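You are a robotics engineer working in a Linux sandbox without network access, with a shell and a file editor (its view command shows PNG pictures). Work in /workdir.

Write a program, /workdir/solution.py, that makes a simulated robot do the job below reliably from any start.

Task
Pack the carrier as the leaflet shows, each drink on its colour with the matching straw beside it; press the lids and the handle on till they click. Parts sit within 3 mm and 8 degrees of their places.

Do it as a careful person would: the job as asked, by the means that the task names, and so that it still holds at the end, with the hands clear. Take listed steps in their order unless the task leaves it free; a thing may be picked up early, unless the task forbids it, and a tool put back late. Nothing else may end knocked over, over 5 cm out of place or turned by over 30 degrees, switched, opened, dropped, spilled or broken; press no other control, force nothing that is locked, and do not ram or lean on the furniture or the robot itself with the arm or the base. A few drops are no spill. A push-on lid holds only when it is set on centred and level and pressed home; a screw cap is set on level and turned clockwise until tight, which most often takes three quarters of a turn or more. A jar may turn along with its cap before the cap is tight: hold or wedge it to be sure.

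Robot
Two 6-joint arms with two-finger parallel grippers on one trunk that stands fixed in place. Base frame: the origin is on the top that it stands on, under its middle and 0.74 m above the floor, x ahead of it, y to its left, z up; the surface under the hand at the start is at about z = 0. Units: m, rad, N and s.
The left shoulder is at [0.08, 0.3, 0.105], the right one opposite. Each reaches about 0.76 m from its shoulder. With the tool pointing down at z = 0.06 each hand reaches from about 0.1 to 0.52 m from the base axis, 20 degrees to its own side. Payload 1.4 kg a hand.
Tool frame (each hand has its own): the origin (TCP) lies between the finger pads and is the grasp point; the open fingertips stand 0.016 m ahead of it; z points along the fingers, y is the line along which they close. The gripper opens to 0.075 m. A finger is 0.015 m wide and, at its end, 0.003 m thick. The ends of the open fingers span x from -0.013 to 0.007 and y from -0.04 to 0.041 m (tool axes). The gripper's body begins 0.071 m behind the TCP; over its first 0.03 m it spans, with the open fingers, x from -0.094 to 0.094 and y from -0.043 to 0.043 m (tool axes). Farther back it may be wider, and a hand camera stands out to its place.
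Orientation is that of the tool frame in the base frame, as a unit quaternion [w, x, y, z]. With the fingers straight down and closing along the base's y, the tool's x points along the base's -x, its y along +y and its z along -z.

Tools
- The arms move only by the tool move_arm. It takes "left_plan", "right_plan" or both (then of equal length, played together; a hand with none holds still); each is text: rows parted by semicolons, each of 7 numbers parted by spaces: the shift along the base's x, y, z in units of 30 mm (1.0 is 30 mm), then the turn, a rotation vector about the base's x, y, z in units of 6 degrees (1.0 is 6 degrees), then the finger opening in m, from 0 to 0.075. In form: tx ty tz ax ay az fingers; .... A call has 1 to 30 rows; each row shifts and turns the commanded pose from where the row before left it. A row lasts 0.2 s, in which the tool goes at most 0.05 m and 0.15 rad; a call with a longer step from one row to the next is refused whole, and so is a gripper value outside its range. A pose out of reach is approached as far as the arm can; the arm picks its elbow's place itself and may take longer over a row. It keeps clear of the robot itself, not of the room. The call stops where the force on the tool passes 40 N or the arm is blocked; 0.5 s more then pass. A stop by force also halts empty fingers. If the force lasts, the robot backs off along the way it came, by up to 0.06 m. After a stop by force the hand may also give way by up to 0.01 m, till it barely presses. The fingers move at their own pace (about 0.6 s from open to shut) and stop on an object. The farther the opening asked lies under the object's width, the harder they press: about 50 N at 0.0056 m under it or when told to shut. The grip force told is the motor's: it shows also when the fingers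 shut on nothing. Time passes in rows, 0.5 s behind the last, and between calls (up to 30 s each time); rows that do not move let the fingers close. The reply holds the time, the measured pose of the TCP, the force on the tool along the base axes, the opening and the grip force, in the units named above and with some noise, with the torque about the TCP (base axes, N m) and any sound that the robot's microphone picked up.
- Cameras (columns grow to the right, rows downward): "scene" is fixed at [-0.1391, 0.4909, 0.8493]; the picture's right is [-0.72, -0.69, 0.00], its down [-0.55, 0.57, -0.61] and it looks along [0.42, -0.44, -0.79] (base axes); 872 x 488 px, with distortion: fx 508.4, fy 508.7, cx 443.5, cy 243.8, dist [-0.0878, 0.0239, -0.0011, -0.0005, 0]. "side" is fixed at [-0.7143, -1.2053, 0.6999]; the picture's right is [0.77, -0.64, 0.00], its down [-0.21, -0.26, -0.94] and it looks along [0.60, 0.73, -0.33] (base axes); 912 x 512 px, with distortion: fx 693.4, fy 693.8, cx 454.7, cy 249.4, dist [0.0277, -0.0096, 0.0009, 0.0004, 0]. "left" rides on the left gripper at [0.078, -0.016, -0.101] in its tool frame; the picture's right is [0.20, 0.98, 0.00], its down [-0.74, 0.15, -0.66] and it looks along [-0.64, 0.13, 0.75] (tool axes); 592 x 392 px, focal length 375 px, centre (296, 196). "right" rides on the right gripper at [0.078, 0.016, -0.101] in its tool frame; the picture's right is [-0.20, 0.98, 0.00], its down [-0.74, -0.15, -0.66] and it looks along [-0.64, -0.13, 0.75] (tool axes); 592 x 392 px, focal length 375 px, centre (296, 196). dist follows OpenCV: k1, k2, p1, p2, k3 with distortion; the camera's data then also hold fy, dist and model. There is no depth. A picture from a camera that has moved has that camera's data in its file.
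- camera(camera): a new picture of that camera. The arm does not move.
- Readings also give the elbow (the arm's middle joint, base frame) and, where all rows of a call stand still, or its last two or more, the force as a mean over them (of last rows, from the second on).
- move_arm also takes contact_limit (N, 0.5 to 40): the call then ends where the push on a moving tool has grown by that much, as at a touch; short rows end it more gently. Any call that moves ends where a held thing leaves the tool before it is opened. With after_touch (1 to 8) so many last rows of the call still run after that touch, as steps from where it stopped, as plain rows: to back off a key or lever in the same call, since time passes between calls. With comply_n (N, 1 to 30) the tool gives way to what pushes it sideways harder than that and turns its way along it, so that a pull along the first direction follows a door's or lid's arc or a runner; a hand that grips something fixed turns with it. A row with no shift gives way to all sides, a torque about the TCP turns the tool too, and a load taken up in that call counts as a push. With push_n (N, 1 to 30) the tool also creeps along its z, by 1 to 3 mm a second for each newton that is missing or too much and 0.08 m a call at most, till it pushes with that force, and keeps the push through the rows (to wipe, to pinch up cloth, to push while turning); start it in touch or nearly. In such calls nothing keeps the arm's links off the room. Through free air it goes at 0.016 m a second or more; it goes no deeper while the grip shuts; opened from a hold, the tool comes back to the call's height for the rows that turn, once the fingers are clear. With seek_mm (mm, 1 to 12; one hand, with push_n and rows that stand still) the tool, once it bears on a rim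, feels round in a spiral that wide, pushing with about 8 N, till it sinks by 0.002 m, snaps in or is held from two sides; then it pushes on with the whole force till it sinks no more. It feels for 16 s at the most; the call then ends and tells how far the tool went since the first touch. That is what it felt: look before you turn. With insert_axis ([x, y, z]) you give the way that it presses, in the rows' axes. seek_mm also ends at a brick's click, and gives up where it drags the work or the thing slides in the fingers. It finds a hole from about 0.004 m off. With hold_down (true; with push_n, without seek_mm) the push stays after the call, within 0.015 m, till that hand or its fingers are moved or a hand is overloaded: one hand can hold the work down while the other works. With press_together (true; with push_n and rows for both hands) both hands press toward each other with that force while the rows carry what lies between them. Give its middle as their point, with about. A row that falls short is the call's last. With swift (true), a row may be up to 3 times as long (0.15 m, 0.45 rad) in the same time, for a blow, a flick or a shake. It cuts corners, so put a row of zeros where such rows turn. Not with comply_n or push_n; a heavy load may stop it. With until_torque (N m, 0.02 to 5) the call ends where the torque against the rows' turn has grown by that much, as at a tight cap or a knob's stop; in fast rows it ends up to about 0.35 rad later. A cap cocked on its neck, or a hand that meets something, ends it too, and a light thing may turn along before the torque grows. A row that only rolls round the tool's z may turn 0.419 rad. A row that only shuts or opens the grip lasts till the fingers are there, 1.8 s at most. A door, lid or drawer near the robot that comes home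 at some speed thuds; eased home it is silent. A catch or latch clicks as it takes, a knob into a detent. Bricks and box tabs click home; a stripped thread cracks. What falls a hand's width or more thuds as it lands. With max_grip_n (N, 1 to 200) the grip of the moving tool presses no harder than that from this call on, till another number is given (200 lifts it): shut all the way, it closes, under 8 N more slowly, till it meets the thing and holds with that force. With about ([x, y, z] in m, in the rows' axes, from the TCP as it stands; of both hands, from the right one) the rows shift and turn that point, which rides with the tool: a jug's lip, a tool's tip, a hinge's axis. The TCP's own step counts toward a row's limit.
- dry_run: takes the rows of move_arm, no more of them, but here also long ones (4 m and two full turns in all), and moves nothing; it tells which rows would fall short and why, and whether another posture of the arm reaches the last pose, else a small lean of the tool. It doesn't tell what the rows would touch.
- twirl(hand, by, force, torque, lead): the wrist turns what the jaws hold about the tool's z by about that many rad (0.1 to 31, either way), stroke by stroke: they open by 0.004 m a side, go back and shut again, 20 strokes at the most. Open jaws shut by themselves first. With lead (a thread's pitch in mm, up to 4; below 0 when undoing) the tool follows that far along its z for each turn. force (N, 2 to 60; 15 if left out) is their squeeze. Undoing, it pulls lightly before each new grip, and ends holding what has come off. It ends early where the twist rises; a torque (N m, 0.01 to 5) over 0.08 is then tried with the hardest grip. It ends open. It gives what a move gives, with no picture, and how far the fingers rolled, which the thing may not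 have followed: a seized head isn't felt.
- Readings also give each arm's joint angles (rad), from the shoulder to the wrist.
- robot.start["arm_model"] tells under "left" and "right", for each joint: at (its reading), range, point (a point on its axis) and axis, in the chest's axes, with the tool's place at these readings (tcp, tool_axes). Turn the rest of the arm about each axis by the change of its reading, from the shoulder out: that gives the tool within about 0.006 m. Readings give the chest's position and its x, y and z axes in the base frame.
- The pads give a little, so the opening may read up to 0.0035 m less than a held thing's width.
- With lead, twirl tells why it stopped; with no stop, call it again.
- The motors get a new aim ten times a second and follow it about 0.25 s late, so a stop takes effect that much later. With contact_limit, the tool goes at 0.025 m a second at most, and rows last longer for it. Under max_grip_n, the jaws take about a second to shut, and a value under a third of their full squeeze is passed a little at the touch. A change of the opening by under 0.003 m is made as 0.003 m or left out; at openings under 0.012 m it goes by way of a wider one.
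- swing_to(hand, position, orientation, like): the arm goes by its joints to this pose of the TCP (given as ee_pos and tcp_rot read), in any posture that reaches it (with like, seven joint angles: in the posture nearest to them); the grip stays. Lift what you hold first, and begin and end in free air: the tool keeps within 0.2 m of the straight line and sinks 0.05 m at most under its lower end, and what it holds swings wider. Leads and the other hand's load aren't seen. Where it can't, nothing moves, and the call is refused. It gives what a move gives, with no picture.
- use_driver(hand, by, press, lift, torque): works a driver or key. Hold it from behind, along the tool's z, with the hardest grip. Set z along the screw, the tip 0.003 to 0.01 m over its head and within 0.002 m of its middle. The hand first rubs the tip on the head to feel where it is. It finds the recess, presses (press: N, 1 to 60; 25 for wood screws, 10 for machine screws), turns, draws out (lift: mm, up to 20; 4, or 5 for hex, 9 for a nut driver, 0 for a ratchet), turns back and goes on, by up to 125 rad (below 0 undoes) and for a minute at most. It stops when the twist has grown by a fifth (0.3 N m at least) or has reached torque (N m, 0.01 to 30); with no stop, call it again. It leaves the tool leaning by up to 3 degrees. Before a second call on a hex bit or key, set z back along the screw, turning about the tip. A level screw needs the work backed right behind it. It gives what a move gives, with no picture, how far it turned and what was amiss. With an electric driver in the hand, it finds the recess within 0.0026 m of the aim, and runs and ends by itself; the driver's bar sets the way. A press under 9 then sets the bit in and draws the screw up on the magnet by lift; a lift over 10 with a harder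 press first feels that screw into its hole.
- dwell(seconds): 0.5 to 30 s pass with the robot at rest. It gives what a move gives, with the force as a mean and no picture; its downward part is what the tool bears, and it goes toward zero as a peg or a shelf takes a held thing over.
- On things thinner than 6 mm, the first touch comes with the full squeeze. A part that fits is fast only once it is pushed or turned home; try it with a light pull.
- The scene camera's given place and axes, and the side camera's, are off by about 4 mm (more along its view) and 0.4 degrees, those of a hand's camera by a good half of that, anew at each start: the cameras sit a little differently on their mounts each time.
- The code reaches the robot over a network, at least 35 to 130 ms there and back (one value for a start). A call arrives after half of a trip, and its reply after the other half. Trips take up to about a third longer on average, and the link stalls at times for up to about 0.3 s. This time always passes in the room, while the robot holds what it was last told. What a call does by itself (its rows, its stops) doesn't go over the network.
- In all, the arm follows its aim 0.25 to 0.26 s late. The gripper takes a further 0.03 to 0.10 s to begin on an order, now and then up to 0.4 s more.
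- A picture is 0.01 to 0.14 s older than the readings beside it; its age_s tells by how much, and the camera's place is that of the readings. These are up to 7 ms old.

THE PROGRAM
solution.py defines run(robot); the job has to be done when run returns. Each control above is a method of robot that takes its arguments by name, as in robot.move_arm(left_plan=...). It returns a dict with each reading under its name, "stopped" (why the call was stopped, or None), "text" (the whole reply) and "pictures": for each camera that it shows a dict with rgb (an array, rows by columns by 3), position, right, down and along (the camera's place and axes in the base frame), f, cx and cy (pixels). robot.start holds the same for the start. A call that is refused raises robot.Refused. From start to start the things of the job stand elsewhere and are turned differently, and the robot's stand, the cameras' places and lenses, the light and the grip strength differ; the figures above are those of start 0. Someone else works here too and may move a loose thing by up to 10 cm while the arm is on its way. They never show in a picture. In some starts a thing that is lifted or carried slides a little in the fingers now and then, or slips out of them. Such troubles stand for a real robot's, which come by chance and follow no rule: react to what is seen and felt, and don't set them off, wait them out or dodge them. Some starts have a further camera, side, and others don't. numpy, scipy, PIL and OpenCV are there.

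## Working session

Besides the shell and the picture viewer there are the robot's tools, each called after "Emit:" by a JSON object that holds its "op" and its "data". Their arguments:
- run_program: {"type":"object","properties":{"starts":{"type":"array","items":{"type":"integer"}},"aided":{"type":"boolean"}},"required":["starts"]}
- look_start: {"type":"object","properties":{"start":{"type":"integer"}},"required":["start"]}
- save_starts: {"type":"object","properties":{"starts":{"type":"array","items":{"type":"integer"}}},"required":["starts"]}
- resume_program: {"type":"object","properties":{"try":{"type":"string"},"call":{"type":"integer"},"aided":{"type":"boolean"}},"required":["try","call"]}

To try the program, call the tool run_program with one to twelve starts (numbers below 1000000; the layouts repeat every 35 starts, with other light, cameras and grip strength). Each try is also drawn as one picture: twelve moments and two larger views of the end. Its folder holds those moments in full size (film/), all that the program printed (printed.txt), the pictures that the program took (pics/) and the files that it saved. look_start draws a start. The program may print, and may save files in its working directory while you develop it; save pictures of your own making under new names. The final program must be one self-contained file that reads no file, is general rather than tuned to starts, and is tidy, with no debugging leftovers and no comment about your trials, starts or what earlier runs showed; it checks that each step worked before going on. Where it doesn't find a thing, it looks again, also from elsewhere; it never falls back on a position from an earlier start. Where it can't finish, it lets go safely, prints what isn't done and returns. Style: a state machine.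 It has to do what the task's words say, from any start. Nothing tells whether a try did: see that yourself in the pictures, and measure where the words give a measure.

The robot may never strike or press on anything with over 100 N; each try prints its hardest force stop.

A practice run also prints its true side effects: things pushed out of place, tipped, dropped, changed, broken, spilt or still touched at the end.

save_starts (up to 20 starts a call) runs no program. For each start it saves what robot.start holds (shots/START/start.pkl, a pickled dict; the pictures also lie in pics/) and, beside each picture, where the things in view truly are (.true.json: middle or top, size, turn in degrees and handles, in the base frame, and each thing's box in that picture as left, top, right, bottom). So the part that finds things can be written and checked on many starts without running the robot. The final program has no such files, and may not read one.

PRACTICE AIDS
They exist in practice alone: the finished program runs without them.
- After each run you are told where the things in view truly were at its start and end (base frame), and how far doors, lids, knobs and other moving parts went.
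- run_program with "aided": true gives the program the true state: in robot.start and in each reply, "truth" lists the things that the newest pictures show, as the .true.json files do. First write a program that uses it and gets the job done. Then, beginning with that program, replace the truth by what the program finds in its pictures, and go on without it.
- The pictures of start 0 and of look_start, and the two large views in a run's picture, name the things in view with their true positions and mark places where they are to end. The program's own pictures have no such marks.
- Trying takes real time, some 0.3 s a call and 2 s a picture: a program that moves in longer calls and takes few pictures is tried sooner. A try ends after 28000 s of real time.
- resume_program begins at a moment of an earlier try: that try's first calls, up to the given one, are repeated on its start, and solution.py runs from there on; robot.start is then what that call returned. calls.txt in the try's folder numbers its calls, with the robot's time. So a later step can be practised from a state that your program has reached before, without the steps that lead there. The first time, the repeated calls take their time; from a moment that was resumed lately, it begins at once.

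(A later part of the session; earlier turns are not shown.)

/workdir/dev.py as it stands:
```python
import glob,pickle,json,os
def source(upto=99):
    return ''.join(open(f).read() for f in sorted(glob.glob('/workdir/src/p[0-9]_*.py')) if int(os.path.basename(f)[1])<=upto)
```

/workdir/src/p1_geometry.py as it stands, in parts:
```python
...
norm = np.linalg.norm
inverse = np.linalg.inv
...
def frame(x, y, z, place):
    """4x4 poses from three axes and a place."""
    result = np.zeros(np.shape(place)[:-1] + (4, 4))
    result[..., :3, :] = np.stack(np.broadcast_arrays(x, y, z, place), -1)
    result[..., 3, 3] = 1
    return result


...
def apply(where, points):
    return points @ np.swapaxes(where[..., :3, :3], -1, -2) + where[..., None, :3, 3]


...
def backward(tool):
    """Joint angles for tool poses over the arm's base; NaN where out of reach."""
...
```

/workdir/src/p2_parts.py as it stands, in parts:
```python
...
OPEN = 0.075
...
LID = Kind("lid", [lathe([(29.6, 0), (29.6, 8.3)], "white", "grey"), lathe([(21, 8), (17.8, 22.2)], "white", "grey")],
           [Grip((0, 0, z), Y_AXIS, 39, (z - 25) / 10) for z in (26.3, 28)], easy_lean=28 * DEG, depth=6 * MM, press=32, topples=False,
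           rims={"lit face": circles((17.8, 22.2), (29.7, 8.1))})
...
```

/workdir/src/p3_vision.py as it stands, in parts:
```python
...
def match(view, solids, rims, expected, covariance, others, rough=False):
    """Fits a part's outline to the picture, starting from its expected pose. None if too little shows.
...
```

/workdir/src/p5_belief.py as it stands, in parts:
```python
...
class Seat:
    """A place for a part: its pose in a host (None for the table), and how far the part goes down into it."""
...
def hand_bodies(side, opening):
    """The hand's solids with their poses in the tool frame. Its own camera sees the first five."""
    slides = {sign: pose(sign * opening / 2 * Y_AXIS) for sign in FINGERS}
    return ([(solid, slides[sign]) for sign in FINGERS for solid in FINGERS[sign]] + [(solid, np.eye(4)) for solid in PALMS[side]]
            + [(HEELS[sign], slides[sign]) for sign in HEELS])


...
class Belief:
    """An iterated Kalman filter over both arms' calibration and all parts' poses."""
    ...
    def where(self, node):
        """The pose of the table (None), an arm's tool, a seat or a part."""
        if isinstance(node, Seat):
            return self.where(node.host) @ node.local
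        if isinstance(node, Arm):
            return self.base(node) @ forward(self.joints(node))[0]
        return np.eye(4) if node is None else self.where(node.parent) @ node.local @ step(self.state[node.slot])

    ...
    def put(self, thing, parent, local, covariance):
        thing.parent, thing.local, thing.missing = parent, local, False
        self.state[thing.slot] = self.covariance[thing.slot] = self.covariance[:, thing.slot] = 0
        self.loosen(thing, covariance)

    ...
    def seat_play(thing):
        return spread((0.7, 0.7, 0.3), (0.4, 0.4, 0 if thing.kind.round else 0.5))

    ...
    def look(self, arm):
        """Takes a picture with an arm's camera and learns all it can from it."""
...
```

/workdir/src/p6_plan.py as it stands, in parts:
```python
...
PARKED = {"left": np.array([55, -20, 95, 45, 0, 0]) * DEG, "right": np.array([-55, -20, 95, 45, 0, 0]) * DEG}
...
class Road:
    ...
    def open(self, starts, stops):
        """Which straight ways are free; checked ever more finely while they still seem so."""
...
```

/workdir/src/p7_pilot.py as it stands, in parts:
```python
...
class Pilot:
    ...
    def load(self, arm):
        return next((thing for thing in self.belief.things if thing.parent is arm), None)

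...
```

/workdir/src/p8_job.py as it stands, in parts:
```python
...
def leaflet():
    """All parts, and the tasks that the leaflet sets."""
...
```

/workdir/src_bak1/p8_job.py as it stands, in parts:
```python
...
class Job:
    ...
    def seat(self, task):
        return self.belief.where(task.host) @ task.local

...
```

```bash
cd /workdir && cat > an75.py <<'E'
import glob,re,numpy as np
np.set_printoptions(precision=1,suppress=True,linewidth=200)
R={}
for f in sorted(glob.glob('runs/0[23]*/log.txt')):
    run=f.split('/')[1]
    if int(run[:3])<24: continue
    cur=None
    for l in open(f):
        if l[0].isupper() and ' call ' in l:
            cur=l if l.startswith('GRASP') else None
        elif cur and l.startswith('  settle'):
            v=[np.array(x.split(),float) for x in re.findall(r'\[([^\]]*)\]',l)]
            m=re.match(r'GRASP call (\d+) t \d+ (.*) (left|right) lean (-?\d+)',cur)
            kind='lid' if m[2].startswith('lid') else m[2].split()[-1]
            R.setdefault(kind,[]).append((run,int(m[1]),m[3],int(m[4]),v[0],v[1],v[2],int(l.split()[1])))
            cur=None
for k,rows in R.items():
    e=np.array([r[4] for r in rows]);f=np.array([r[6] for r in rows])
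    print(k,len(rows),'e0 mean',e.mean(0),'sd',e.std(0),'z pct',np.percentile(e[:,2],[1,5,50,95,99,100]),'xy pct',np.percentile(np.linalg.norm(e[:,:2],axis=1),[50,95,99,100]),'steps',np.mean([r[7] for r in rows]))
for r in sorted(R['lid'],key=lambda r:-r[4][2])[:15]:print(r)
E
python an75.py; cat runs/034_start146/printed.txt; grep -n "" runs/034_start146/calls.txt | sed -n 1,5p
```

```text
drink 237 e0 mean [-0.6 -0.2 -1.5] sd [1.2 1.  1.3] z pct [-4.4 -3.6 -1.6  0.5  1.4  2.6] xy pct [1.4 2.9 3.4 5.4] steps 1.3459915611814346
lid 233 e0 mean [-0.1  0.  -0.7] sd [1.8 1.4 1.5] z pct [-4.  -2.8 -0.8  1.8  2.4  2.8] xy pct [1.8 3.9 4.6 7.9] steps 2.0643776824034337
bottle 58 e0 mean [-0.9  0.8 -1. ] sd [1.2 1.9 1.6] z pct [-4.3 -3.7 -1.2  1.9  3.   3.4] xy pct [2.3 3.8 4.4 4.7] steps 2.0689655172413794
pack 58 e0 mean [ 0.6 -1.6 -1.1] sd [1.6 1.4 1.8] z pct [-3.9 -3.6 -1.3  1.8  3.4  3.7] xy pct [2.5 4.3 4.5 4.6] steps 2.413793103448276
straw 234 e0 mean [ 0.7 -0.3  0.5] sd [2.  2.1 1.8] z pct [-3.2 -2.5  0.7  3.5  5.3  6.2] xy pct [2.4 5.  7.6 8.1] steps 2.713675213675214
handle 60 e0 mean [1.  0.4 0.2] sd [2.1 1.8 3.2] z pct [-9.6 -3.8  0.1  5.5  7.4  9.4] xy pct [2.2 4.3 8.3 9. ] steps 2.9
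('028_start105', 251, 'right', 22, array([ 1.3, -0.5,  2.8]), array([1.4, 1.5, 0.8]), array([-2.3,  0.6, -1.2]), 8)
('028_start108', 282, 'left', 22, array([1.2, 0.4, 2.8]), array([-0.2,  0.1,  0. ]), array([-0.4, -0.2, -0.5]), 3)
('026_start93', 210, 'left', 22, array([2.8, 0.2, 2.5]), array([-0.4,  0.2,  0.2]), array([ 0.8, -0.2,  0. ]), 1)
('026_start93', 239, 'left', 15, array([-0. , -3. ,  2.3]), array([-0.4, -0. , -0.1]), array([ 0.2, -0.2,  1.6]), 2)
('028_start105', 209, 'right', 15, array([ 3.9, -0.4,  2.3]), array([ 0.7, -0.1,  0.2]), array([-1.1, -0.9,  0.3]), 4)
('029_start124', 250, 'right', 22, array([ 3.2, -1.7,  2.3]), array([ 0.6, -1.6, -0.6]), array([-0.1, -0.7,  1.7]), 4)
('026_start80', 282, 'left', 22, array([ 2.9, -0.9,  2.2]), array([-0.3, -0.1,  0.4]), array([ 0.7, -0.4,  1. ]), 2)
('028_start105', 150, 'right', 30, array([ 7.6, -2.3,  2. ]), array([ 0.6, -0.4,  0.4]), array([-0.1, -0.9,  0.8]), 7)
('029_start112', 135, 'left', 15, array([2.5, 0.1, 2. ]), array([-0.2, -0.3, -0.2]), array([-1.4,  1. , -0.7]), 3)
('035_start139', 308, 'left', 15, array([2.2, 1.1, 2. ]), array([0.2, 0.2, 0.1]), array([ 0.3, -0.7, -0.2]), 2)
('035_start146', 200, 'right', 15, array([ 0.2, -2.3,  2. ]), array([-0.4, -0.8,  0.2]), array([-0.4,  0.5,  1. ]), 5)
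('026_start92', 197, 'left', 22, array([2.4, 0. , 1.9]), array([-0.2,  0. ,  0.2]), array([ 0.3, -0.4,  1. ]), 4)
('027_start102', 235, 'left', 22, array([ 0.7, -0.4,  1.8]), array([-0.3,  0. , -0.2]), array([0.4, 0.7, 0.8]), 1)
('028_start114', 160, 'right', 22, array([ 1.1, -3.1,  1.8]), array([-0. , -1.1,  0.2]), array([0.1, 0.2, 1.8]), 4)
('029_start121', 228, 'left', 15, array([ 1.2, -0.3,  1.8]), array([-0. , -0. , -0.2]), array([ 0.5, -0.5,  2. ]), 5)
pink drink: the part has left the fingers
lid of the pink drink: the right arm stopped in row 3 (right hand): the arm was blocked; the commanded pose is now the measured one
lid of the green drink: the part isn't between the fingers
lid of the green drink: the part isn't between the fingers
lid of the green drink: the part isn't between the fingers
lid of the yellow drink: the right arm fell short
lid of the blue drink: the fingers closed to 58 mm
lid of the blue drink: the fingers closed to 58 mm
1:1 2.9 s move_arm
2:2 3.7 s move_arm
3:3 6.5 s move_arm
4:4 7.3 s move_arm
5:5 11.5 s move_arm
```

```bash
cd /workdir && cat an70.py; ls runs/034_start146/pics | head -400 | tr '\n' ' ' | cut -c1-1500; cat src/p5_belief.py
```

```text
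from rp import *
import json,copy,types
from PIL import Image
run=sys.argv[1]; first_end=int(sys.argv[2]); first_insp=int(sys.argv[3]); nseed=int(sys.argv[4])
arms=load(sorted(glob.glob('runs/027_start101/st/0000*'))[0])['job'].arms
pics=[f for f in sorted(glob.glob(f'runs/{run}/pics/*.json')) if not os.path.basename(f).startswith('000')]
def feed(b,f,opening):
    p=json.load(open(f));p={k:np.array(v) if isinstance(v,list) else v for k,v in p.items()};p['rgb']=np.array(Image.open(f[:-4]+'png').convert('RGB'))
    arm=next(a for a in b.arms if a.side in f[-11:]);arm.robot=types.SimpleNamespace(camera=lambda camera:{'pictures':{camera:p}});arm.opening=opening
    q=backward(frame(p['right'],p['down'],p['along'],p['position']-arm.base)@inverse(arm.mount));arm.aim=q.copy()
    for o in b.arms:
        if o is not arm:o.q=PARKED[o.side].copy();o.aim=o.q.copy()
    v=b.look(arm);arm.robot=None;return arm,v
things,tasks=leaflet();b=Belief(arms,things)
for f in pics[:12]: feed(b,f,OPEN)
print('carrier',b.where(b.carrier)[:3,3],[t.name for t in things if t.local is None])
lids=[t for t in things if t.kind is LID]
for t in tasks:
    part=lids.pop() if t.parts[0].kind is LID else t.parts[0]
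    t.part=part;part.in_stand=False;part.sightings=9;part.home=Seat(None,np.eye(4),0)
    b.put(part,t.seat.host,t.seat.local,b.seat_play(part))
state0,cov0,locs=b.state.copy(),b.covariance.copy(),[(t.parent,t.local) for t in things]
_s=Belief.loosen
for seed in range(nseed):
    RANDOM=np.random.default_rng(seed)
    b.state,b.covariance=state0.copy(),cov0.copy()
    for t,(p,l) in zip(things,locs):t.parent,t.local,t.missing=p,l,False
    if seed: 
        for t in things[1:]: b.state[t.slot]+=RANDOM.normal(size=6)*np.sqrt(np.diag(b.seat_play(t)))*0.7
    b.heed=[]
    for f in pics:
        n=int(os.path.basename(f)[:3])
        if n<first_end or 'left' not in f: continue
        if n>=first_insp: b.heed=things
        before={t.name:b.offset(t.part,t.seat) for t in tasks}
        arm,v=feed(b,f,0.0)
        if seed==0: cv2.imwrite('runs/rp/ov/%03d.jpg'%n,overlay(b,arm,v))
        for t in tasks:
            o=b.offset(t.part,t.seat)
            if abs(o[0]-before[t.name][0])>2*MM or abs(o[1]-before[t.name][1])>2*MM or abs(o[2]-before[t.name][2])>2*DEG or t.part.missing or t.part.parent is not t.seat.host: print(' seed',seed,n,t.name,'%.1f %.1f %.1f'%(o[0]*1e3,o[1]*1e3,o[2]/DEG),t.part.missing)
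    print('seed',seed,'worst %.1f mm %.1f deg'%(max(b.offset(t.part,t.seat)[0] for t in tasks)*1e3,max(b.offset(t.part,t.seat)[2] for t in tasks)/DEG),flush=True)
000_left.json 000_left.png 000_right.json 000_right.png 000_scene.json 000_scene.png 000_side.json 000_side.png 007_right.json 007_right.png 011_left.json 011_left.png 013_right.json 013_right.png 016_left.json 016_left.png 018_right.json 018_right.png 021_right.json 021_right.png 024_right.json 024_right.png 026_right.json 026_right.png 032_left.json 032_left.png 034_left.json 034_left.png 037_left.json 037_left.png 046_right.json 046_right.png 051_left.json 051_left.png 054_left.json 054_left.png 056_left.json 056_left.png 060_left.json 060_left.png 064_left.json 064_left.png 066_left.json 066_left.png 079_left.json 079_left.png 083_left.json 083_left.png 086_left.json 086_left.png 089_left.json 089_left.png 091_left.json 091_left.png 097_left.json 097_left.png 102_left.json 102_left.png 104_left.json 104_left.png 111_left.json 111_left.png 115_left.json 115_left.png 118_left.json 118_left.png 120_left.json 120_left.png 123_left.json 123_left.png 126_left.json 126_left.png 130_left.json 130_left.png 132_left.json 132_left.png 139_left.json 139_left.png 142_left.json 142_left.png 147_left.json 147_left.png 149_left.json 149_left.png 151_left.json 151_left.png 157_left.json 157_left.png 160_left.json 160_left.png 163_left.json 163_left.png 169_left.json 169_left.png 173_left.json 173_left.png 179_right.json 179_right.png 181_right.json 181_right.png 183_right.json 183_right.png 195_right.json 195_right.png 199_right.json 199_right.png 201_right.json 201_right.png 216_right.js
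# ---------------------------------------------------------------- what the robot believes

# For each arm the filter holds five groups of six numbers, given here as (mean, standard deviation).
OFFSET, SAG, WOBBLE, BASE, MOUNT = (np.arange(6) + 6 * k for k in range(5))
ARM_PRIOR = np.hstack([[np.zeros(6), [15, 12, 15, 45, 35, 40]],                  # joint offsets, mrad
                       [[0, 0.7, 0, 5, 8.5, -4], [0, 0.4, 1.2, 2, 2, 3]],        # sag, mrad per N m
                       [np.zeros(6), [0.8, 0.8, 0.8, 1.5, 1.5, 1.5]],            # joint errors that change with posture, mrad
                       [[6, 0, -3, 0, -15, 0], [8, 4, 4, 10, 8, 0]],             # the arm's base, mm and mrad
                       [np.zeros(6), [1.2, 1.2, 3.2, 4, 4, 4]]]) / 1000          # the camera's mount, mm and mrad
BACKLASH = np.array([-3.5, -0.9, 0, -0.5, -1, -1.3]) / 1000
FLAT_DEPTH = 3 * MM
LINK_RADII = np.array([0.05] * 3 + [0.042] * 7 + [0.036] * 8 + [0.04] * 4)


@dataclass(eq=False)
class Seat:
    """A place for a part: its pose in a host (None for the table), and how far the part goes down into it."""
    host: object
    local: np.ndarray
    depth: float


@dataclass(eq=False)
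class Thing:
    """A part. Its pose `local` is given in its parent: the table (None), an arm's tool or another part."""
    name: str
    kind: Kind
    slot: np.ndarray = None
    parent: object = None
    local: np.ndarray = None
    in_stand: bool = False
    seats: list = field(default_factory=list)    # where it may belong
    home: Seat = None                            # where it was first taken from
    sightings: int = 0
    missing: bool = False
    dropped: bool = False
    seen_at: int = -1
    vain_looks: int = 0

    @property
    def found(self):
        return self.sightings >= 2 and not self.missing or isinstance(self.parent, Arm)

    @property
    def solids(self):
        return self.kind.solids + self.kind.stand * self.in_stand


def link_spheres(q):
    """Centres of the spheres that cover an arm up to its hand."""
    _, axes, places = forward(q)
    root, shoulder, elbow, bend, swivel, _ = np.moveaxis(places, -2, 0)
    stretches = ((root - 0.08 * UP, root, 3), (shoulder, elbow, 7), (elbow, bend, 8), (bend, swivel + 0.04 * axes[..., 4, :], 3), (swivel, swivel, 1))
    return np.concatenate([np.linspace(*stretch, axis=-2) for stretch in stretches], -2)


def hand_bodies(side, opening):
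    """The hand's solids with their poses in the tool frame. Its own camera sees the first five."""
    slides = {sign: pose(sign * opening / 2 * Y_AXIS) for sign in FINGERS}
    return ([(solid, slides[sign]) for sign in FINGERS for solid in FINGERS[sign]] + [(solid, np.eye(4)) for solid in PALMS[side]]
            + [(HEELS[sign], slides[sign]) for sign in HEELS])


def table_spread(where, shift_mm, turn_deg):
    """Covariance of a part's twist, from deviations along the table's axes."""
    to_part = adjoint(pose(turn=-twist_of(where)[3:]))
    return to_part @ spread(shift_mm, turn_deg) @ to_part.T


BALL = block((-36,) * 3, (36,) * 3, 35.9)
OPEN_FINGERS = Kind("fingers", [Solid(apply(where, solid.corners) / MM, "grey") for solid, where in hand_bodies("left", OPEN)[:4]])


class Belief:
    """An iterated Kalman filter over both arms' calibration and all parts' poses."""

    def __init__(self, arms, things):
        self.arms, self.things = arms, things
        self.carrier = next(thing for thing in things if thing.kind is CARRIER)
        self.slots = {arm: np.arange(30) + 30 * k for k, arm in enumerate(arms)}
        for k, thing in enumerate(things):
            thing.slot = np.arange(6) + 30 * len(arms) + 6 * k
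        self.state, deviations = np.c_[np.tile(ARM_PRIOR, len(arms)), np.zeros((2, 6 * len(things)))]
        self.covariance = np.diag(deviations ** 2)
        self.last_joints = {arm: arm.q for arm in arms}
        self.carrier_views = dict.fromkeys(arms, 0)
        self.finger_views = dict.fromkeys(arms, 0)
        self.casts = {arm: [] for arm in arms}
        self.empty_stands = []
        self.looks = 0
        self.heed = []      # parts that are checked for small shifts in every picture

    def part(self, arm, group):
        return self.state[self.slots[arm][group]]

    def joint_error(self, arm, q):
        return self.part(arm, OFFSET) + self.part(arm, WOBBLE) + self.part(arm, SAG) * weight_torque(q)

    def joints(self, arm):
        """The arm's true joint angles."""
        return arm.q + self.joint_error(arm, arm.q) + BACKLASH * np.tanh((arm.aim - arm.q) / 0.004)

    def readings(self, arm, q):
        """What the arm reads at true joint angles."""
        return q - self.joint_error(arm, q - self.joint_error(arm, q))

    def base(self, arm):
        return pose(arm.base) @ step(self.part(arm, BASE))

    def where(self, node):
        """The pose of the table (None), an arm's tool, a seat or a part."""
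        if isinstance(node, Seat):
            return self.where(node.host) @ node.local
        if isinstance(node, Arm):
            return self.base(node) @ forward(self.joints(node))[0]
        return np.eye(4) if node is None else self.where(node.parent) @ node.local @ step(self.state[node.slot])

    def camera(self, arm):
        return self.where(arm) @ arm.mount @ step(self.part(arm, MOUNT))

    def rates(self, node):
        """The twist, in the table's frame, that each number of the state gives a node."""
        if isinstance(node, Thing):
            result = self.rates(node.parent)
            result[:, node.slot] = step_rates(self.where(node.parent) @ node.local, self.state[node.slot])
            return result
        result = np.zeros((6, len(self.state)))
        if node is not None:
            _, axes, places = forward(self.joints(node))
            screws = adjoint(self.base(node)) @ np.c_[np.cross(places, axes), axes].T
            result[:, self.slots[node][:24]] = np.c_[screws, screws * weight_torque(node.q), screws, step_rates(pose(node.base), self.part(node, BASE))]
        return result

    def relative(self, arm, node):
        """A node's pose in an arm's camera, and how the state moves it there."""
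        where, camera = self.where(node), self.camera(arm)
        rates = self.rates(node) - self.rates(arm)
        rates[:, self.slots[arm][MOUNT]] -= step_rates(self.where(arm) @ arm.mount, self.part(arm, MOUNT))
        return inverse(camera) @ where, adjoint(inverse(where)) @ rates

    def doubt(self, thing, other):
        """Standard deviations of a part's pose relative to another node, in the part's own frame."""
        rates = adjoint(inverse(self.where(thing))) @ (self.rates(thing) - self.rates(other))
        return np.sqrt(np.diag(rates @ self.covariance @ rates.T).clip(0))

    def put(self, thing, parent, local, covariance):
        thing.parent, thing.local, thing.missing = parent, local, False
        self.state[thing.slot] = self.covariance[thing.slot] = self.covariance[:, thing.slot] = 0
        self.loosen(thing, covariance)

    def loosen(self, thing, covariance):
        self.covariance[np.ix_(thing.slot, thing.slot)] += covariance

    def take(self, thing, arm, grip):
        """Makes a part ride on a tool whose pads have just centred it and turned it square."""
        local = inverse(self.where(arm)) @ self.where(thing)
        across = unit(local[1, :3] * ([1, 1, 0] if thing.kind.round and not grip.axis[2] else grip.axis ** 2))
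        point = apply(local, np.multiply([grip.point], MM))[0]
        local = pose(point * [1, 0, 1]) @ pose(turn=np.cross(local[:3, :3] @ across, Y_AXIS)) @ pose(-point) @ local
        to_part = adjoint(inverse(local))
        self.put(thing, arm, local, to_part @ spread((1.0, 0.4, 1.0), (0.6, 1.2, 0.6)) @ to_part.T)

    def lose(self, thing):
        """Notes that a part has fallen, somewhere under where it was."""
        self.put(thing, None, pose(self.where(thing)[:3, 3] * [1, 1, 0]), spread(30, 0))
        thing.missing = thing.dropped = True

    def leave_stand(self, thing):
        if thing.home is None:
            thing.home = Seat(None, self.where(thing), thing.kind.depth if thing.in_stand else FLAT_DEPTH)
        self.empty_stands += [(solid, self.where(thing)) for solid in thing.kind.stand * thing.in_stand]
        thing.in_stand = False

    def feel_rim(self, thing, seat):
        """Takes in that a held part which didn't go in bears on its seat's rim, and may have turned in the fingers."""
        to_part = adjoint(inverse(thing.local))
        self.loosen(thing, to_part @ spread(0, (0, 1.0, 0)) @ to_part.T)
        rates = (adjoint(inverse(self.where(thing))) @ (self.rates(thing) - self.rates(seat.host)))[2]
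        miss = seat.depth - self.offset(thing, seat)[1]
        if abs(miss) < 3.5 * MM:
            gain = self.covariance @ rates / (rates @ self.covariance @ rates + (0.4 * MM) ** 2)
            self.state += gain * miss
            self.covariance -= np.outer(gain, rates @ self.covariance)

    def give(self, thing, seat):
        """Leaves a part that has been let go in a seat."""
        turn = inverse(self.where(seat)) @ self.where(thing)
        self.put(thing, seat.host, seat.local @ about(UP, np.pi * (turn[0, 0] < 0)), self.seat_play(thing) * (1 if seat.host else 9))

    @staticmethod
    def seat_play(thing):
        return spread((0.7, 0.7, 0.3), (0.4, 0.4, 0 if thing.kind.round else 0.5))

    def offset(self, thing, seat):
        """How a part lies off a seat: sideways, upward and tilted."""
        here, there = self.where(thing), self.where(seat)
        shift = here[:3, 3] - there[:3, 3]
        return norm(shift[:2]), shift[2], np.arccos(min(1, here[:3, 2] @ there[:3, 2]))

    def lies(self, thing):
        return self.where(thing)[2, 2] < 0.7

    def known(self):
        return [thing for thing in self.things if thing.local is not None]

    def bodies(self, without=(), eye=None):
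        """Everything that can hide something, as (solid, pose)."""
        result = list(self.empty_stands)
        for thing in self.known():
            if thing not in without and not (thing.missing and thing.parent is None):
                where = self.where(thing)
                result += [(solid, where) for solid in thing.solids]
        for arm in self.arms:
            if arm not in without:
                tool = self.where(arm)
                result += [(solid, tool @ where) for solid, where in hand_bodies(arm.side, arm.opening)[:5 if arm is eye else None]]
                if arm is not eye:
                    result += [(BALL, where) for where in self.base(arm) @ pose(link_spheres(self.joints(arm)))]
        return result

    def slacks(self, thing):
        """The ways in which a part may have been shifted unnoticed: a covariance, and the support under which it is tried."""
        if isinstance(thing.parent, Arm):
            to_part, upward = adjoint(inverse(thing.local)), np.r_[self.where(thing)[2, :3], 0, 0, 0]
            sliding, turning = np.outer(upward, upward) * (12 * MM) ** 2, to_part @ spread((3.5, 0.7, 3.5), (1.5, 6, 1.5)) @ to_part.T
            return [(sliding + 0.06 * turning, np.inf), (turning, np.inf), (sliding + 6 * turning, 0.7)]
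        if thing.parent is not None:
            slack = spread((2, 2, 4), (4, 4, 0 if thing.kind.round else 3))
            return [(slack, 0.7), (9 * slack, 0.6)]
        tilt = 1.0 if thing.in_stand else 0.0
        turn = 2 if thing.kind is CARRIER else 0 if thing.kind.round and not self.lies(thing) else 6
        slack = table_spread(thing.local, (5, 5, 0), (tilt, tilt, turn))
        return [(slack, np.inf if thing in self.heed else 0.75), (9 * slack, 0.7)]

    def fit(self, view, arm, thing, bodies, slack=0):
        expected, rates = self.relative(arm, thing)
        covariance = rates @ self.covariance @ rates.T + PICTURE_NOISE + slack
        return match(view, thing.solids, thing.kind.rims, expected, covariance, bodies, rough=thing is not self.carrier)

    def evidence(self, arm, thing, found, slack):
        """The log likelihood of a match, but for a constant, if the part may have shifted by `slack`."""
        expected, rates = self.relative(arm, thing)
        covariance = rates @ self.covariance @ rates.T + slack
        pull = found.pull + found.information @ twist_of(inverse(expected) @ found.where)
        blend = np.eye(6) + found.information @ covariance
        return 0.5 * pull @ covariance @ np.linalg.solve(blend, pull) - 0.5 * np.linalg.slogdet(blend)[1]

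    def absorb(self, arm, node, found):
        """Takes a match into the state."""
        start = self.state.copy()
        for _ in range(3):
            expected, rates = self.relative(arm, node)
            pull = found.pull + found.information @ (twist_of(inverse(expected) @ found.where) + rates @ (self.state - start))
            gain = self.covariance @ rates.T @ inverse(np.eye(6) + found.information @ rates @ self.covariance @ rates.T)
            self.state = start + gain @ pull
        self.covariance -= gain @ found.information @ rates @ self.covariance
        self.covariance = (self.covariance + self.covariance.T) / 2

    def travel(self, arm):
        """Forgets the posture-bound joint errors as far as the arm has moved."""
        keep = np.exp(-np.abs(arm.q - self.last_joints[arm]).max() / 0.5 - 0.03)
        slots = self.slots[arm][WOBBLE]
        self.last_joints[arm] = arm.q
        self.state[slots] *= keep
        self.covariance[slots] *= keep
        self.covariance[:, slots] *= keep
        self.covariance[slots, slots] += (1 - keep ** 2) * ARM_PRIOR[1, WOBBLE] ** 2

    def sight_fingers(self, view, arm):
        expected, rates = self.relative(arm, arm)
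        palm = [(PALMS[arm.side][0], expected)]
        found = match(view, OPEN_FINGERS.solids, {}, expected, rates @ self.covariance @ rates.T + PICTURE_NOISE, palm)
        if found and found.support > 0.55:
            self.absorb(arm, arm, found)
            self.finger_views[arm] += 1

    def seen_from(self, arm, without):
        to_camera = inverse(self.camera(arm))
        return [(solid, to_camera @ where) for solid, where in self.bodies(without, arm)]

    def sees(self, arm, view, points):
        """Which points of the table's frame the picture just taken shows well."""
        points = apply(inverse(self.camera(arm)), points)
        return view.shows(points, 30) & (norm(points, axis=1) < 0.5) & ~hidden(points, self.seen_from(arm, self.things), 8 * MM)

    def covered(self, thing):
        """Whether a part has a lid squarely on it. The lid hides most of it, and would show any shift of it."""
        return any(lid.parent is thing and not lid.missing and self.offset(lid, seat)[0] < 4 * MM and self.offset(lid, seat)[1] < 6 * MM
                   for lid in self.things for seat in lid.seats if seat.host is thing)

    def sight(self, view, arm, thing):
        """Checks a known part against a picture."""
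        anchor = apply(inverse(self.camera(arm)) @ self.where(thing), thing.kind.solids[0].skin)
        if not view.shows(anchor, -30).any() or anchor[:, 2].min() > 0.65:
            return
        bodies = self.seen_from(arm, [thing])
        found = unshifted = self.fit(view, arm, thing, bodies)
        if found is None:
            return
        checked, shift = thing.parent is None or thing in self.heed and not self.covered(thing), 0
        for slack, tried_under in self.slacks(thing) * checked:
            shifted = found.support < tried_under and self.fit(view, arm, thing, bodies, slack)
            if shifted and shifted.merit > 10 and shifted.support > max(0.78, unshifted.support - 0.02 if found is unshifted else found.support + 0.04):
                gain = self.evidence(arm, thing, shifted, slack) - self.evidence(arm, thing, shifted, 0)
                if gain > max(3, 9 - 40 * (shifted.support - unshifted.support)):
                    found, shift = shifted, slack
        self.loosen(thing, shift)
        if found.support > 0.68 if thing.found else convincing(view, thing.kind, found, bodies):
            self.absorb(arm, thing, found)
            self.count_sighting(arm, thing)
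        elif checked and found.count > 40 and found.support < (0.75 if not thing.found else 0.45 if thing.parent else 0.55):
            thing.missing = not isinstance(thing.parent, Arm)

    def count_sighting(self, arm, thing):
        thing.sightings, thing.missing, thing.seen_at = thing.sightings + 1, False, self.looks
        self.carrier_views[arm] += thing is self.carrier

    def guesses(self, view, arm, thing, riders):
        """Where a picture suggests that a part is, as (parent, pose in it, covariance before the match, covariance after it)."""
        for seat in thing.seats * (thing.home is not None):
            if seat.host.found and not any(other.parent is seat.host and seat in other.seats for other in self.things if other is not thing):
                yield seat.host, seat.local, 4 * self.seat_play(thing), 4 * self.seat_play(thing)
        taken = np.zeros(view.size[::-1], np.float32)
        for solid, where in self.seen_from(arm, riders + [self.carrier]):
            corners = apply(where, solid.corners)
            if corners[:, 2].min() > 0.01:
                cv2.fillConvexPoly(taken, cv2.convexHull(np.rint(view.project(corners)).astype(np.int32)), 1.0)
        loose = thing is not self.carrier
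        tilt = 10 if thing.dropped else 2.2 if thing.kind.stand else 0.3 * loose
        turn = 6 if thing is self.carrier else 0 if thing.kind.round else 13
        height = (6 if thing.dropped else 2 if thing.sightings else 0.7) * loose
        for guess in likely_poses(view, self.camera(arm), thing.kind, pose(TRAY * MM * UP * loose), taken):
            yield None, guess, spread((14, 14, height), (tilt, tilt, turn)), spread((26, 26, height), (tilt, tilt, 2 * turn))
        if thing.dropped and thing.kind.topples:
            for guess in likely_poses(view, self.camera(arm), thing.kind, pose(TRAY * MM * UP) @ thing.kind.fallen, taken):
                yield None, guess, table_spread(guess, (14, 14, 4), (4, 4, 8)), table_spread(guess, (26, 26, 6), (6, 6, 16))

    def search(self, view, arm, thing):
        """Looks all over a picture for a part whose place isn't known."""
        riders = [other for other in self.known() if other is thing or self.rides_on(other, thing)]
        bodies = self.seen_from(arm, riders)
        before = thing.parent, thing.local, thing.in_stand, thing.missing, self.state.copy(), self.covariance.copy()
        best, best_merit = None, 9
        for parent, local, narrow, wide in list(self.guesses(view, arm, thing, riders)):
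            self.put(thing, parent, local, narrow)
            thing.in_stand = bool(thing.kind.stand) and thing.home is None and not self.lies(thing)
            found = self.fit(view, arm, thing, bodies)
            if found and found.merit > best_merit and convincing(view, thing.kind, found, bodies):
                best, best_merit = (parent, local, wide, found), found.merit
        if best:
            self.put(thing, *best[:3])
            self.absorb(arm, thing, best[3])
            thing.sightings = 0
            self.count_sighting(arm, thing)
        else:
            thing.parent, thing.local, thing.in_stand, thing.missing, self.state, self.covariance = before

    def rides_on(self, thing, other):
        return isinstance(thing.parent, Thing) and (thing.parent is other or self.rides_on(thing.parent, other))

    def look(self, arm):
        """Takes a picture with an arm's camera and learns all it can from it."""
        view = View(arm.shoot(), self.casts[arm])
        self.looks += 1
        self.travel(arm)
        if arm.opening > OPEN - 0.5 * MM and self.finger_views[arm] < 3:
            self.sight_fingers(view, arm)
        if self.carrier.local is not None:
            self.sight(view, arm, self.carrier)
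        if self.carrier.local is None or self.carrier.missing:
            self.search(view, arm, self.carrier)
        if self.carrier_views[arm]:
            for thing in self.known():
                if thing is not self.carrier:
                    self.sight(view, arm, thing)
            for thing in self.things:
                if thing is not self.carrier and (thing.local is None or thing.missing):
                    self.search(view, arm, thing)
        return view
```

```bash
cd /workdir && cat > an76.py <<'E'
from rp import *
import json,copy,types
from PIL import Image
run='034_start146'
arms=load(sorted(glob.glob('runs/035_start146/st/0000*'))[0])['job'].arms
pics=[f for f in sorted(glob.glob(f'runs/{run}/pics/*.json')) if not os.path.basename(f).startswith('000')]
def prep(b,f,opening):
    p=json.load(open(f));p={k:np.array(v) if isinstance(v,list) else v for k,v in p.items()};p['rgb']=np.array(Image.open(f[:-4]+'png').convert('RGB'))
    arm=next(a for a in b.arms if a.side in f[-11:]);arm.robot=types.SimpleNamespace(camera=lambda camera:{'pictures':{camera:p}});arm.opening=opening
    q=backward(frame(p['right'],p['down'],p['along'],p['position']-arm.base)@inverse(arm.mount));arm.aim=q.copy();arm.q=q.copy()
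    for o in b.arms:
        if o is not arm:o.q=PARKED[o.side].copy();o.aim=o.q.copy()
    return arm
things,tasks=leaflet();b=Belief(arms,things)
for f in pics[:12]: b.look(prep(b,f,OPEN))
print('carrier',b.where(b.carrier)[:3,3],[t.name for t in things if t.local is None])
lids=[t for t in things if t.kind is LID]
for t in tasks[:4]:
    part=t.parts[0]
    part.in_stand=False;part.sightings=9;part.home=Seat(None,np.eye(4),0)
    b.put(part,t.seat.host,t.seat.local,b.seat_play(part))
print([b.where(l)[:3,3]*1000 for l in lids])
for f in pics:
    n=int(os.path.basename(f)[:3])
    if n<179 or n>420 or 'right' not in f: continue
    arm=prep(b,f,0.059)
    T=b.where(arm)
    tips=[apply(T@w,s.corners) for s,w in hand_bodies('right',0.059)[:4]]
    low=[min(t[:,2].min() for t in tips[:2]),min(t[:,2].min() for t in tips[2:])]
    l=min(lids,key=lambda l:norm(b.where(l)[:3,3]-T[:3,3]))
    before=inverse(T)@b.where(l)
    if T[2,3]<0.1:
        v=b.look(arm)
        print(n,'tcp',T[:3,3]*1000,'z',T[:3,2],'low',np.array(low)*1000,l.name,b.where(l)[:3,3]*1000,'lid grip pt in tool',apply(before,np.array([[0,0,0.027]]))[0]*1000,'seen',l.seen_at==b.looks,'q',arm.q,flush=True)
E
OMP_NUM_THREADS=1 timeout 500 python an76.py
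```

```text
carrier [ 0.4 -0.   0. ] []
[array([ 369.8, -253.2,    3. ]), array([ 370.3, -341.4,    2.9]), array([ 275. , -253.6,    2.9]), array([ 275.5, -341.6,    3. ])]
179 tcp [ 349.8 -254.7   77.7] z [ 0.3  0.1 -0.9] low [61.  61.9] lid 1 [ 369.9 -253.2    2.9] lid grip pt in tool [-1.9 -4.2 51.5] seen True q [ 0.2 -0.1  2.1  0.8  0.  -0.2]
181 tcp [ 362.7 -253.5   49.8] z [ 0.3  0.1 -0.9] low [33.2 33.9] lid 1 [ 370.  -253.2    2.9] lid grip pt in tool [ 0.4 -1.7 21. ] seen True q [ 0.2 -0.   2.1  0.7  0.  -0.2]
183 tcp [ 369.2 -249.3   28.4] z [ 0.3  0.1 -0.9] low [11.9 12.6] lid 1 [ 370.  -253.2    3.1] lid grip pt in tool [-0.3 -3.9 -1.5] seen True q [ 0.2  0.1  2.2  0.6  0.  -0.2]
195 tcp [ 373.6 -251.5   46.7] z [ 0.3  0.1 -0.9] low [31.  30.1] lid 1 [ 370.  -253.3    3.1] lid grip pt in tool [ 9.2 -0.5 14.5] seen False q [ 0.2  0.1  2.1  0.7  0.  -0.2]
230 tcp [ 250.5 -256.6   75.8] z [ 0.2  0.  -1. ] low [59.9 59.8] lid 3 [ 275.2 -253.9    2.8] lid grip pt in tool [-13.3   2.6  50.4] seen True q [ 0.2 -0.4  2.3  1.  -0.1  0.1]
233 tcp [ 256.9 -256.6   45.8] z [ 0.2  0.  -1. ] low [29.9 29.8] lid 3 [ 275.1 -254.     2.7] lid grip pt in tool [-14.2   2.5  19.8] seen True q [ 0.2 -0.3  2.4  0.8 -0.1  0.1]
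235 tcp [ 257.2 -257.8   19.3] z [ 0.2 -0.  -1. ] low [3.5 3.3] lid 3 [ 275.2 -254.3    2.9] lid grip pt in tool [-19.8   3.6  -6.5] seen True q [ 0.2 -0.2  2.5  0.7 -0.1  0.1]
241 tcp [ 247.5 -256.5   73. ] z [ 0.2 -0.  -1. ] low [57.2 56.9] lid 3 [ 276.9 -258.2    2.9] lid grip pt in tool [-17.8   1.9  48.1] seen True q [ 0.2 -0.4  2.3  1.  -0.1  0.2]
243 tcp [ 258.6 -261.9   46.2] z [ 0.2 -0.  -1. ] low [30.5 30. ] lid 3 [ 276.9 -258.3    2.9] lid grip pt in tool [-14.3   3.7  19.9] seen True q [ 0.2 -0.3  2.4  0.9 -0.1  0.1]
245 tcp [ 254.1 -260.8   23.6] z [ 0.2  0.  -1. ] low [7.5 8.1] lid 3 [ 277.  -258.2    2.9] lid grip pt in tool [-23.5   2.3  -1.8] seen False q [ 0.2 -0.2  2.4  0.8 -0.1  0.1]
254 tcp [ 257.4 -268.6   73. ] z [ 0.2  0.1 -1. ] low [57.2 56.9] lid 3 [ 278.2 -259.2    2.6] lid grip pt in tool [-11.2   5.1  46.9] seen True q [ 0.2 -0.3  2.3  1.  -0.  -0.1]
257 tcp [ 263.3 -266.8   42.7] z [ 0.2  0.1 -1. ] low [26.8 26.6] lid 3 [ 278.4 -259.4    2.6] lid grip pt in tool [-13.1   3.5  16.3] seen True q [ 0.2 -0.3  2.4  0.8 -0.  -0.1]
259 tcp [ 261.6 -266.    18.7] z [ 0.2  0.1 -1. ] low [2.8 2.8] lid 3 [ 278.7 -259.6    2.6] lid grip pt in tool [-19.7   1.7  -7.3] seen True q [ 0.2 -0.2  2.4  0.7 -0.  -0.1]
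274 tcp [ 256.8 -263.6   82.8] z [ 0.3  0.  -1. ] low [66.7 66.7] lid 3 [ 278.9 -259.5    2.5] lid grip pt in tool [-7.8  3.3 57. ] seen True q [ 0.2 -0.4  2.3  1.  -0.1  0.1]
276 tcp [ 264.4 -263.    54.1] z [ 0.3  0.  -1. ] low [38.2 37.9] lid 3 [ 279.  -259.3    2.5] lid grip pt in tool [-7.9  3.2 27.4] seen True q [ 0.2 -0.3  2.4  0.9 -0.1  0.1]
278 tcp [ 269.7 -262.8   27.6] z [ 0.2  0.  -1. ] low [11.7 11.5] lid 3 [ 279.  -259.3    2.5] lid grip pt in tool [-9.5  3.2  0.4] seen True q [ 0.2 -0.3  2.4  0.7 -0.1  0.1]
289 tcp [ 273.3 -262.8   46. ] z [ 0.3  0.  -1. ] low [29.8 30. ] lid 3 [ 279.  -259.3    2.5] lid grip pt in tool [-0.7  3.4 17.4] seen False q [ 0.2 -0.3  2.4  0.8 -0.1  0.1]
314 tcp [ 257.9 -344.2   81.8] z [ 0.3  0.  -1. ] low [65.5 66. ] lid 4 [ 277.5 -344.9    2.7] lid grip pt in tool [-6.2 -1.9 55.5] seen True q [-0.2 -0.4  2.3  1.   0.  -0.3]
316 tcp [ 264.5 -342.8   51.4] z [ 0.2  0.  -1. ] low [34.9 35.9] lid 4 [ 277.4 -344.7    2.7] lid grip pt in tool [-7.2 -2.7 24.2] seen True q [-0.2 -0.3  2.4  0.9  0.  -0.3]
318 tcp [ 265.9 -346.2   24.8] z [ 0.2 -0.  -1. ] low [9.1 8.6] lid 4 [ 277.4 -344.7    2.7] lid grip pt in tool [-12.2   1.5  -2.3] seen False q [-0.2 -0.2  2.4  0.7  0.  -0.3]
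332 tcp [ 268.5 -343.2   80.5] z [ 0.2  0.  -1. ] low [64.3 64.6] lid 4 [ 287.  -344.5    2.7] lid grip pt in tool [ 3.6 -1.9 51.4] seen True q [-0.2 -0.3  2.2  1.   0.  -0.3]
334 tcp [ 275.  -342.4   51.3] z [ 0.2  0.  -1. ] low [35.  35.5] lid 4 [ 287.  -344.5    2.7] lid grip pt in tool [-6.3 -2.4 23.8] seen True q [-0.2 -0.3  2.3  0.8  0.  -0.3]
336 tcp [ 278.7 -346.6   23. ] z [ 0.2 -0.  -1. ] low [7.5 6.6] lid 4 [ 286.9 -344.5    2.7] lid grip pt in tool [-9.4  2.  -4.7] seen False q [-0.2 -0.2  2.4  0.7  0.  -0.3]
352 tcp [ 286.  -344.2   87.7] z [ 0.3  0.  -1. ] low [71.6 71.7] lid 4 [ 299.2 -344.2    2.7] lid grip pt in tool [14.8 -0.5 56. ] seen True q [-0.2 -0.3  2.2  1.   0.  -0.3]
354 tcp [ 287.5 -343.7   53. ] z [ 0.2  0.  -1. ] low [36.8 37.1] lid 4 [ 299.3 -344.1    2.7] lid grip pt in tool [-5.6 -0.7 25.4] seen True q [-0.2 -0.2  2.3  0.8  0.  -0.3]
356 tcp [ 294.3 -344.1   25.2] z [ 0.2  0.  -1. ] low [9.1 9.2] lid 4 [ 299.3 -344.     2.7] lid grip pt in tool [-5.8 -0.1 -3.2] seen True q [-0.2 -0.1  2.4  0.7  0.  -0.2]
361 tcp [ 295.7 -341.3   47.1] z [ 0.3  0.  -1. ] low [30.8 31.3] lid 4 [ 299.3 -344.     2.7] lid grip pt in tool [ 1.3 -2.9 17.7] seen False q [-0.2 -0.2  2.3  0.8  0.  -0.2]
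386 tcp [ 354.  -342.2   82.8] z [ 0.2  0.  -1. ] low [66.7 66.9] lid 2 [ 372.  -342.1    2.8] lid grip pt in tool [-4.2 -0.2 55.9] seen True q [-0.1  0.   2.   0.9  0.  -0.2]
388 tcp [ 361.  -340.2   54.9] z [ 0.2  0.  -1. ] low [38.6 39.1] lid 2 [ 372.  -342.1    2.8] lid grip pt in tool [-4.4 -2.2 27. ] seen True q [-0.1  0.1  2.   0.8  0.  -0.2]
390 tcp [ 368.7 -342.1   27. ] z [ 0.3  0.  -1. ] low [10.8 11.1] lid 2 [ 372.  -342.1    2.8] lid grip pt in tool [-3.8  0.  -1.9] seen True q [-0.1  0.1  2.1  0.7  0.  -0.2]
395 tcp [ 370.3 -341.9   52. ] z [ 0.3  0.  -1. ] low [35.8 36.1] lid 2 [ 372.  -342.1    2.8] lid grip pt in tool [ 4.6 -0.3 21.8] seen False q [-0.1  0.1  2.   0.8  0.  -0.2]
```

```bash
cd /workdir && grep -n swing runs/034_start146/calls.txt; sed -n 175,232p runs/034_start146/calls.txt | awk '{printf "%s:%s:%s ", $1,$2,$4}'; echo; grep -l "was blocked" runs/*/log.txt | head -30; grep -h "was blocked" runs/*/log.txt | cut -c1-260 | head
```

```text
228:228 359.1 s swing_to
230:230 360.8 s swing_to
233:233 363.5 s swing_to
175:284.3:move_arm 176:285.2:move_arm 177:286.0:move_arm 178:286.8:move_arm 179:287.6:move_arm 180:288.5:move_arm 181:289.3:move_arm 182:291.3:move_arm 183:291.4:camera 184:293.0:move_arm 185:294.2:move_arm 186:295.5:move_arm 187:296.7:move_arm 188:297.9:move_arm 189:299.1:move_arm 190:300.4:move_arm 191:301.4:move_arm 192:304.3:move_arm 193:304.4:camera 194:306.1:move_arm 195:309.9:move_arm 196:310.0:camera 197:312.5:move_arm 198:312.6:camera 199:314.9:move_arm 200:315.1:camera 201:316.3:move_arm 202:317.1:move_arm 203:320.1:move_arm 204:321.4:move_arm 205:322.7:move_arm 206:322.8:camera 207:325.2:move_arm 208:325.4:camera 209:327.7:move_arm 210:327.8:camera 211:329.8:move_arm 212:330.8:move_arm 213:333.9:move_arm 214:338.7:move_arm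 215:338.8:camera 216:340.6:move_arm 217:345.6:move_arm 218:345.7:camera 219:348.2:move_arm 220:348.3:camera 221:350.6:move_arm 222:350.7:camera 223:352.1:move_arm 224:353.1:move_arm 225:356.2:move_arm 226:357.4:move_arm 227:358.3:move_arm 228:359.1:swing_to 229:359.9:move_arm 230:360.8:swing_to 231:361.8:move_arm 232:362.6:move_arm 
runs/015_start12/log.txt
runs/015_start20/log.txt
runs/017_start23/log.txt
runs/017_start31/log.txt
runs/017_start32/log.txt
runs/017_start34/log.txt
   TEXT stopped in row 3 (right hand): the arm was blocked; the commanded pose is now the measured one ['heard: snap', 'stopped in row 3 (right hand): the arm was blocked; the commanded pose is now the measured one']
SETBACK the right arm stopped in row 3 (right hand): the arm was blocked; the commanded pose is now the measured one
   TEXT stopped in row 3 (right hand): the arm was blocked; the commanded pose is now the measured one ['heard: snap', 'stopped in row 3 (right hand): the arm was blocked; the commanded pose is now the measured one']
SETBACK the right arm stopped in row 3 (right hand): the arm was blocked; the commanded pose is now the measured one
   TEXT stopped in row 3 (right hand): the arm was blocked; the commanded pose is now the measured one ['heard: snap', 'stopped in row 3 (right hand): the arm was blocked; the commanded pose is now the measured one']
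SETBACK the right arm stopped in row 3 (right hand): the arm was blocked; the commanded pose is now the measured one
   TEXT stopped in row 3 (right hand): the arm was blocked; the commanded pose is now the measured one ['stopped in row 3 (right hand): the arm was blocked; the commanded pose is now the measured one']
SETBACK the right arm stopped in row 3 (right hand): the arm was blocked; the commanded pose is now the measured one
   TEXT stopped in row 3 (right hand): the arm was blocked; the commanded pose is now the measured one ['stopped in row 3 (right hand): the arm was blocked; the commanded pose is now the measured one']
SETBACK the right arm stopped in row 3 (right hand): the arm was blocked; the commanded pose is now the measured one
```

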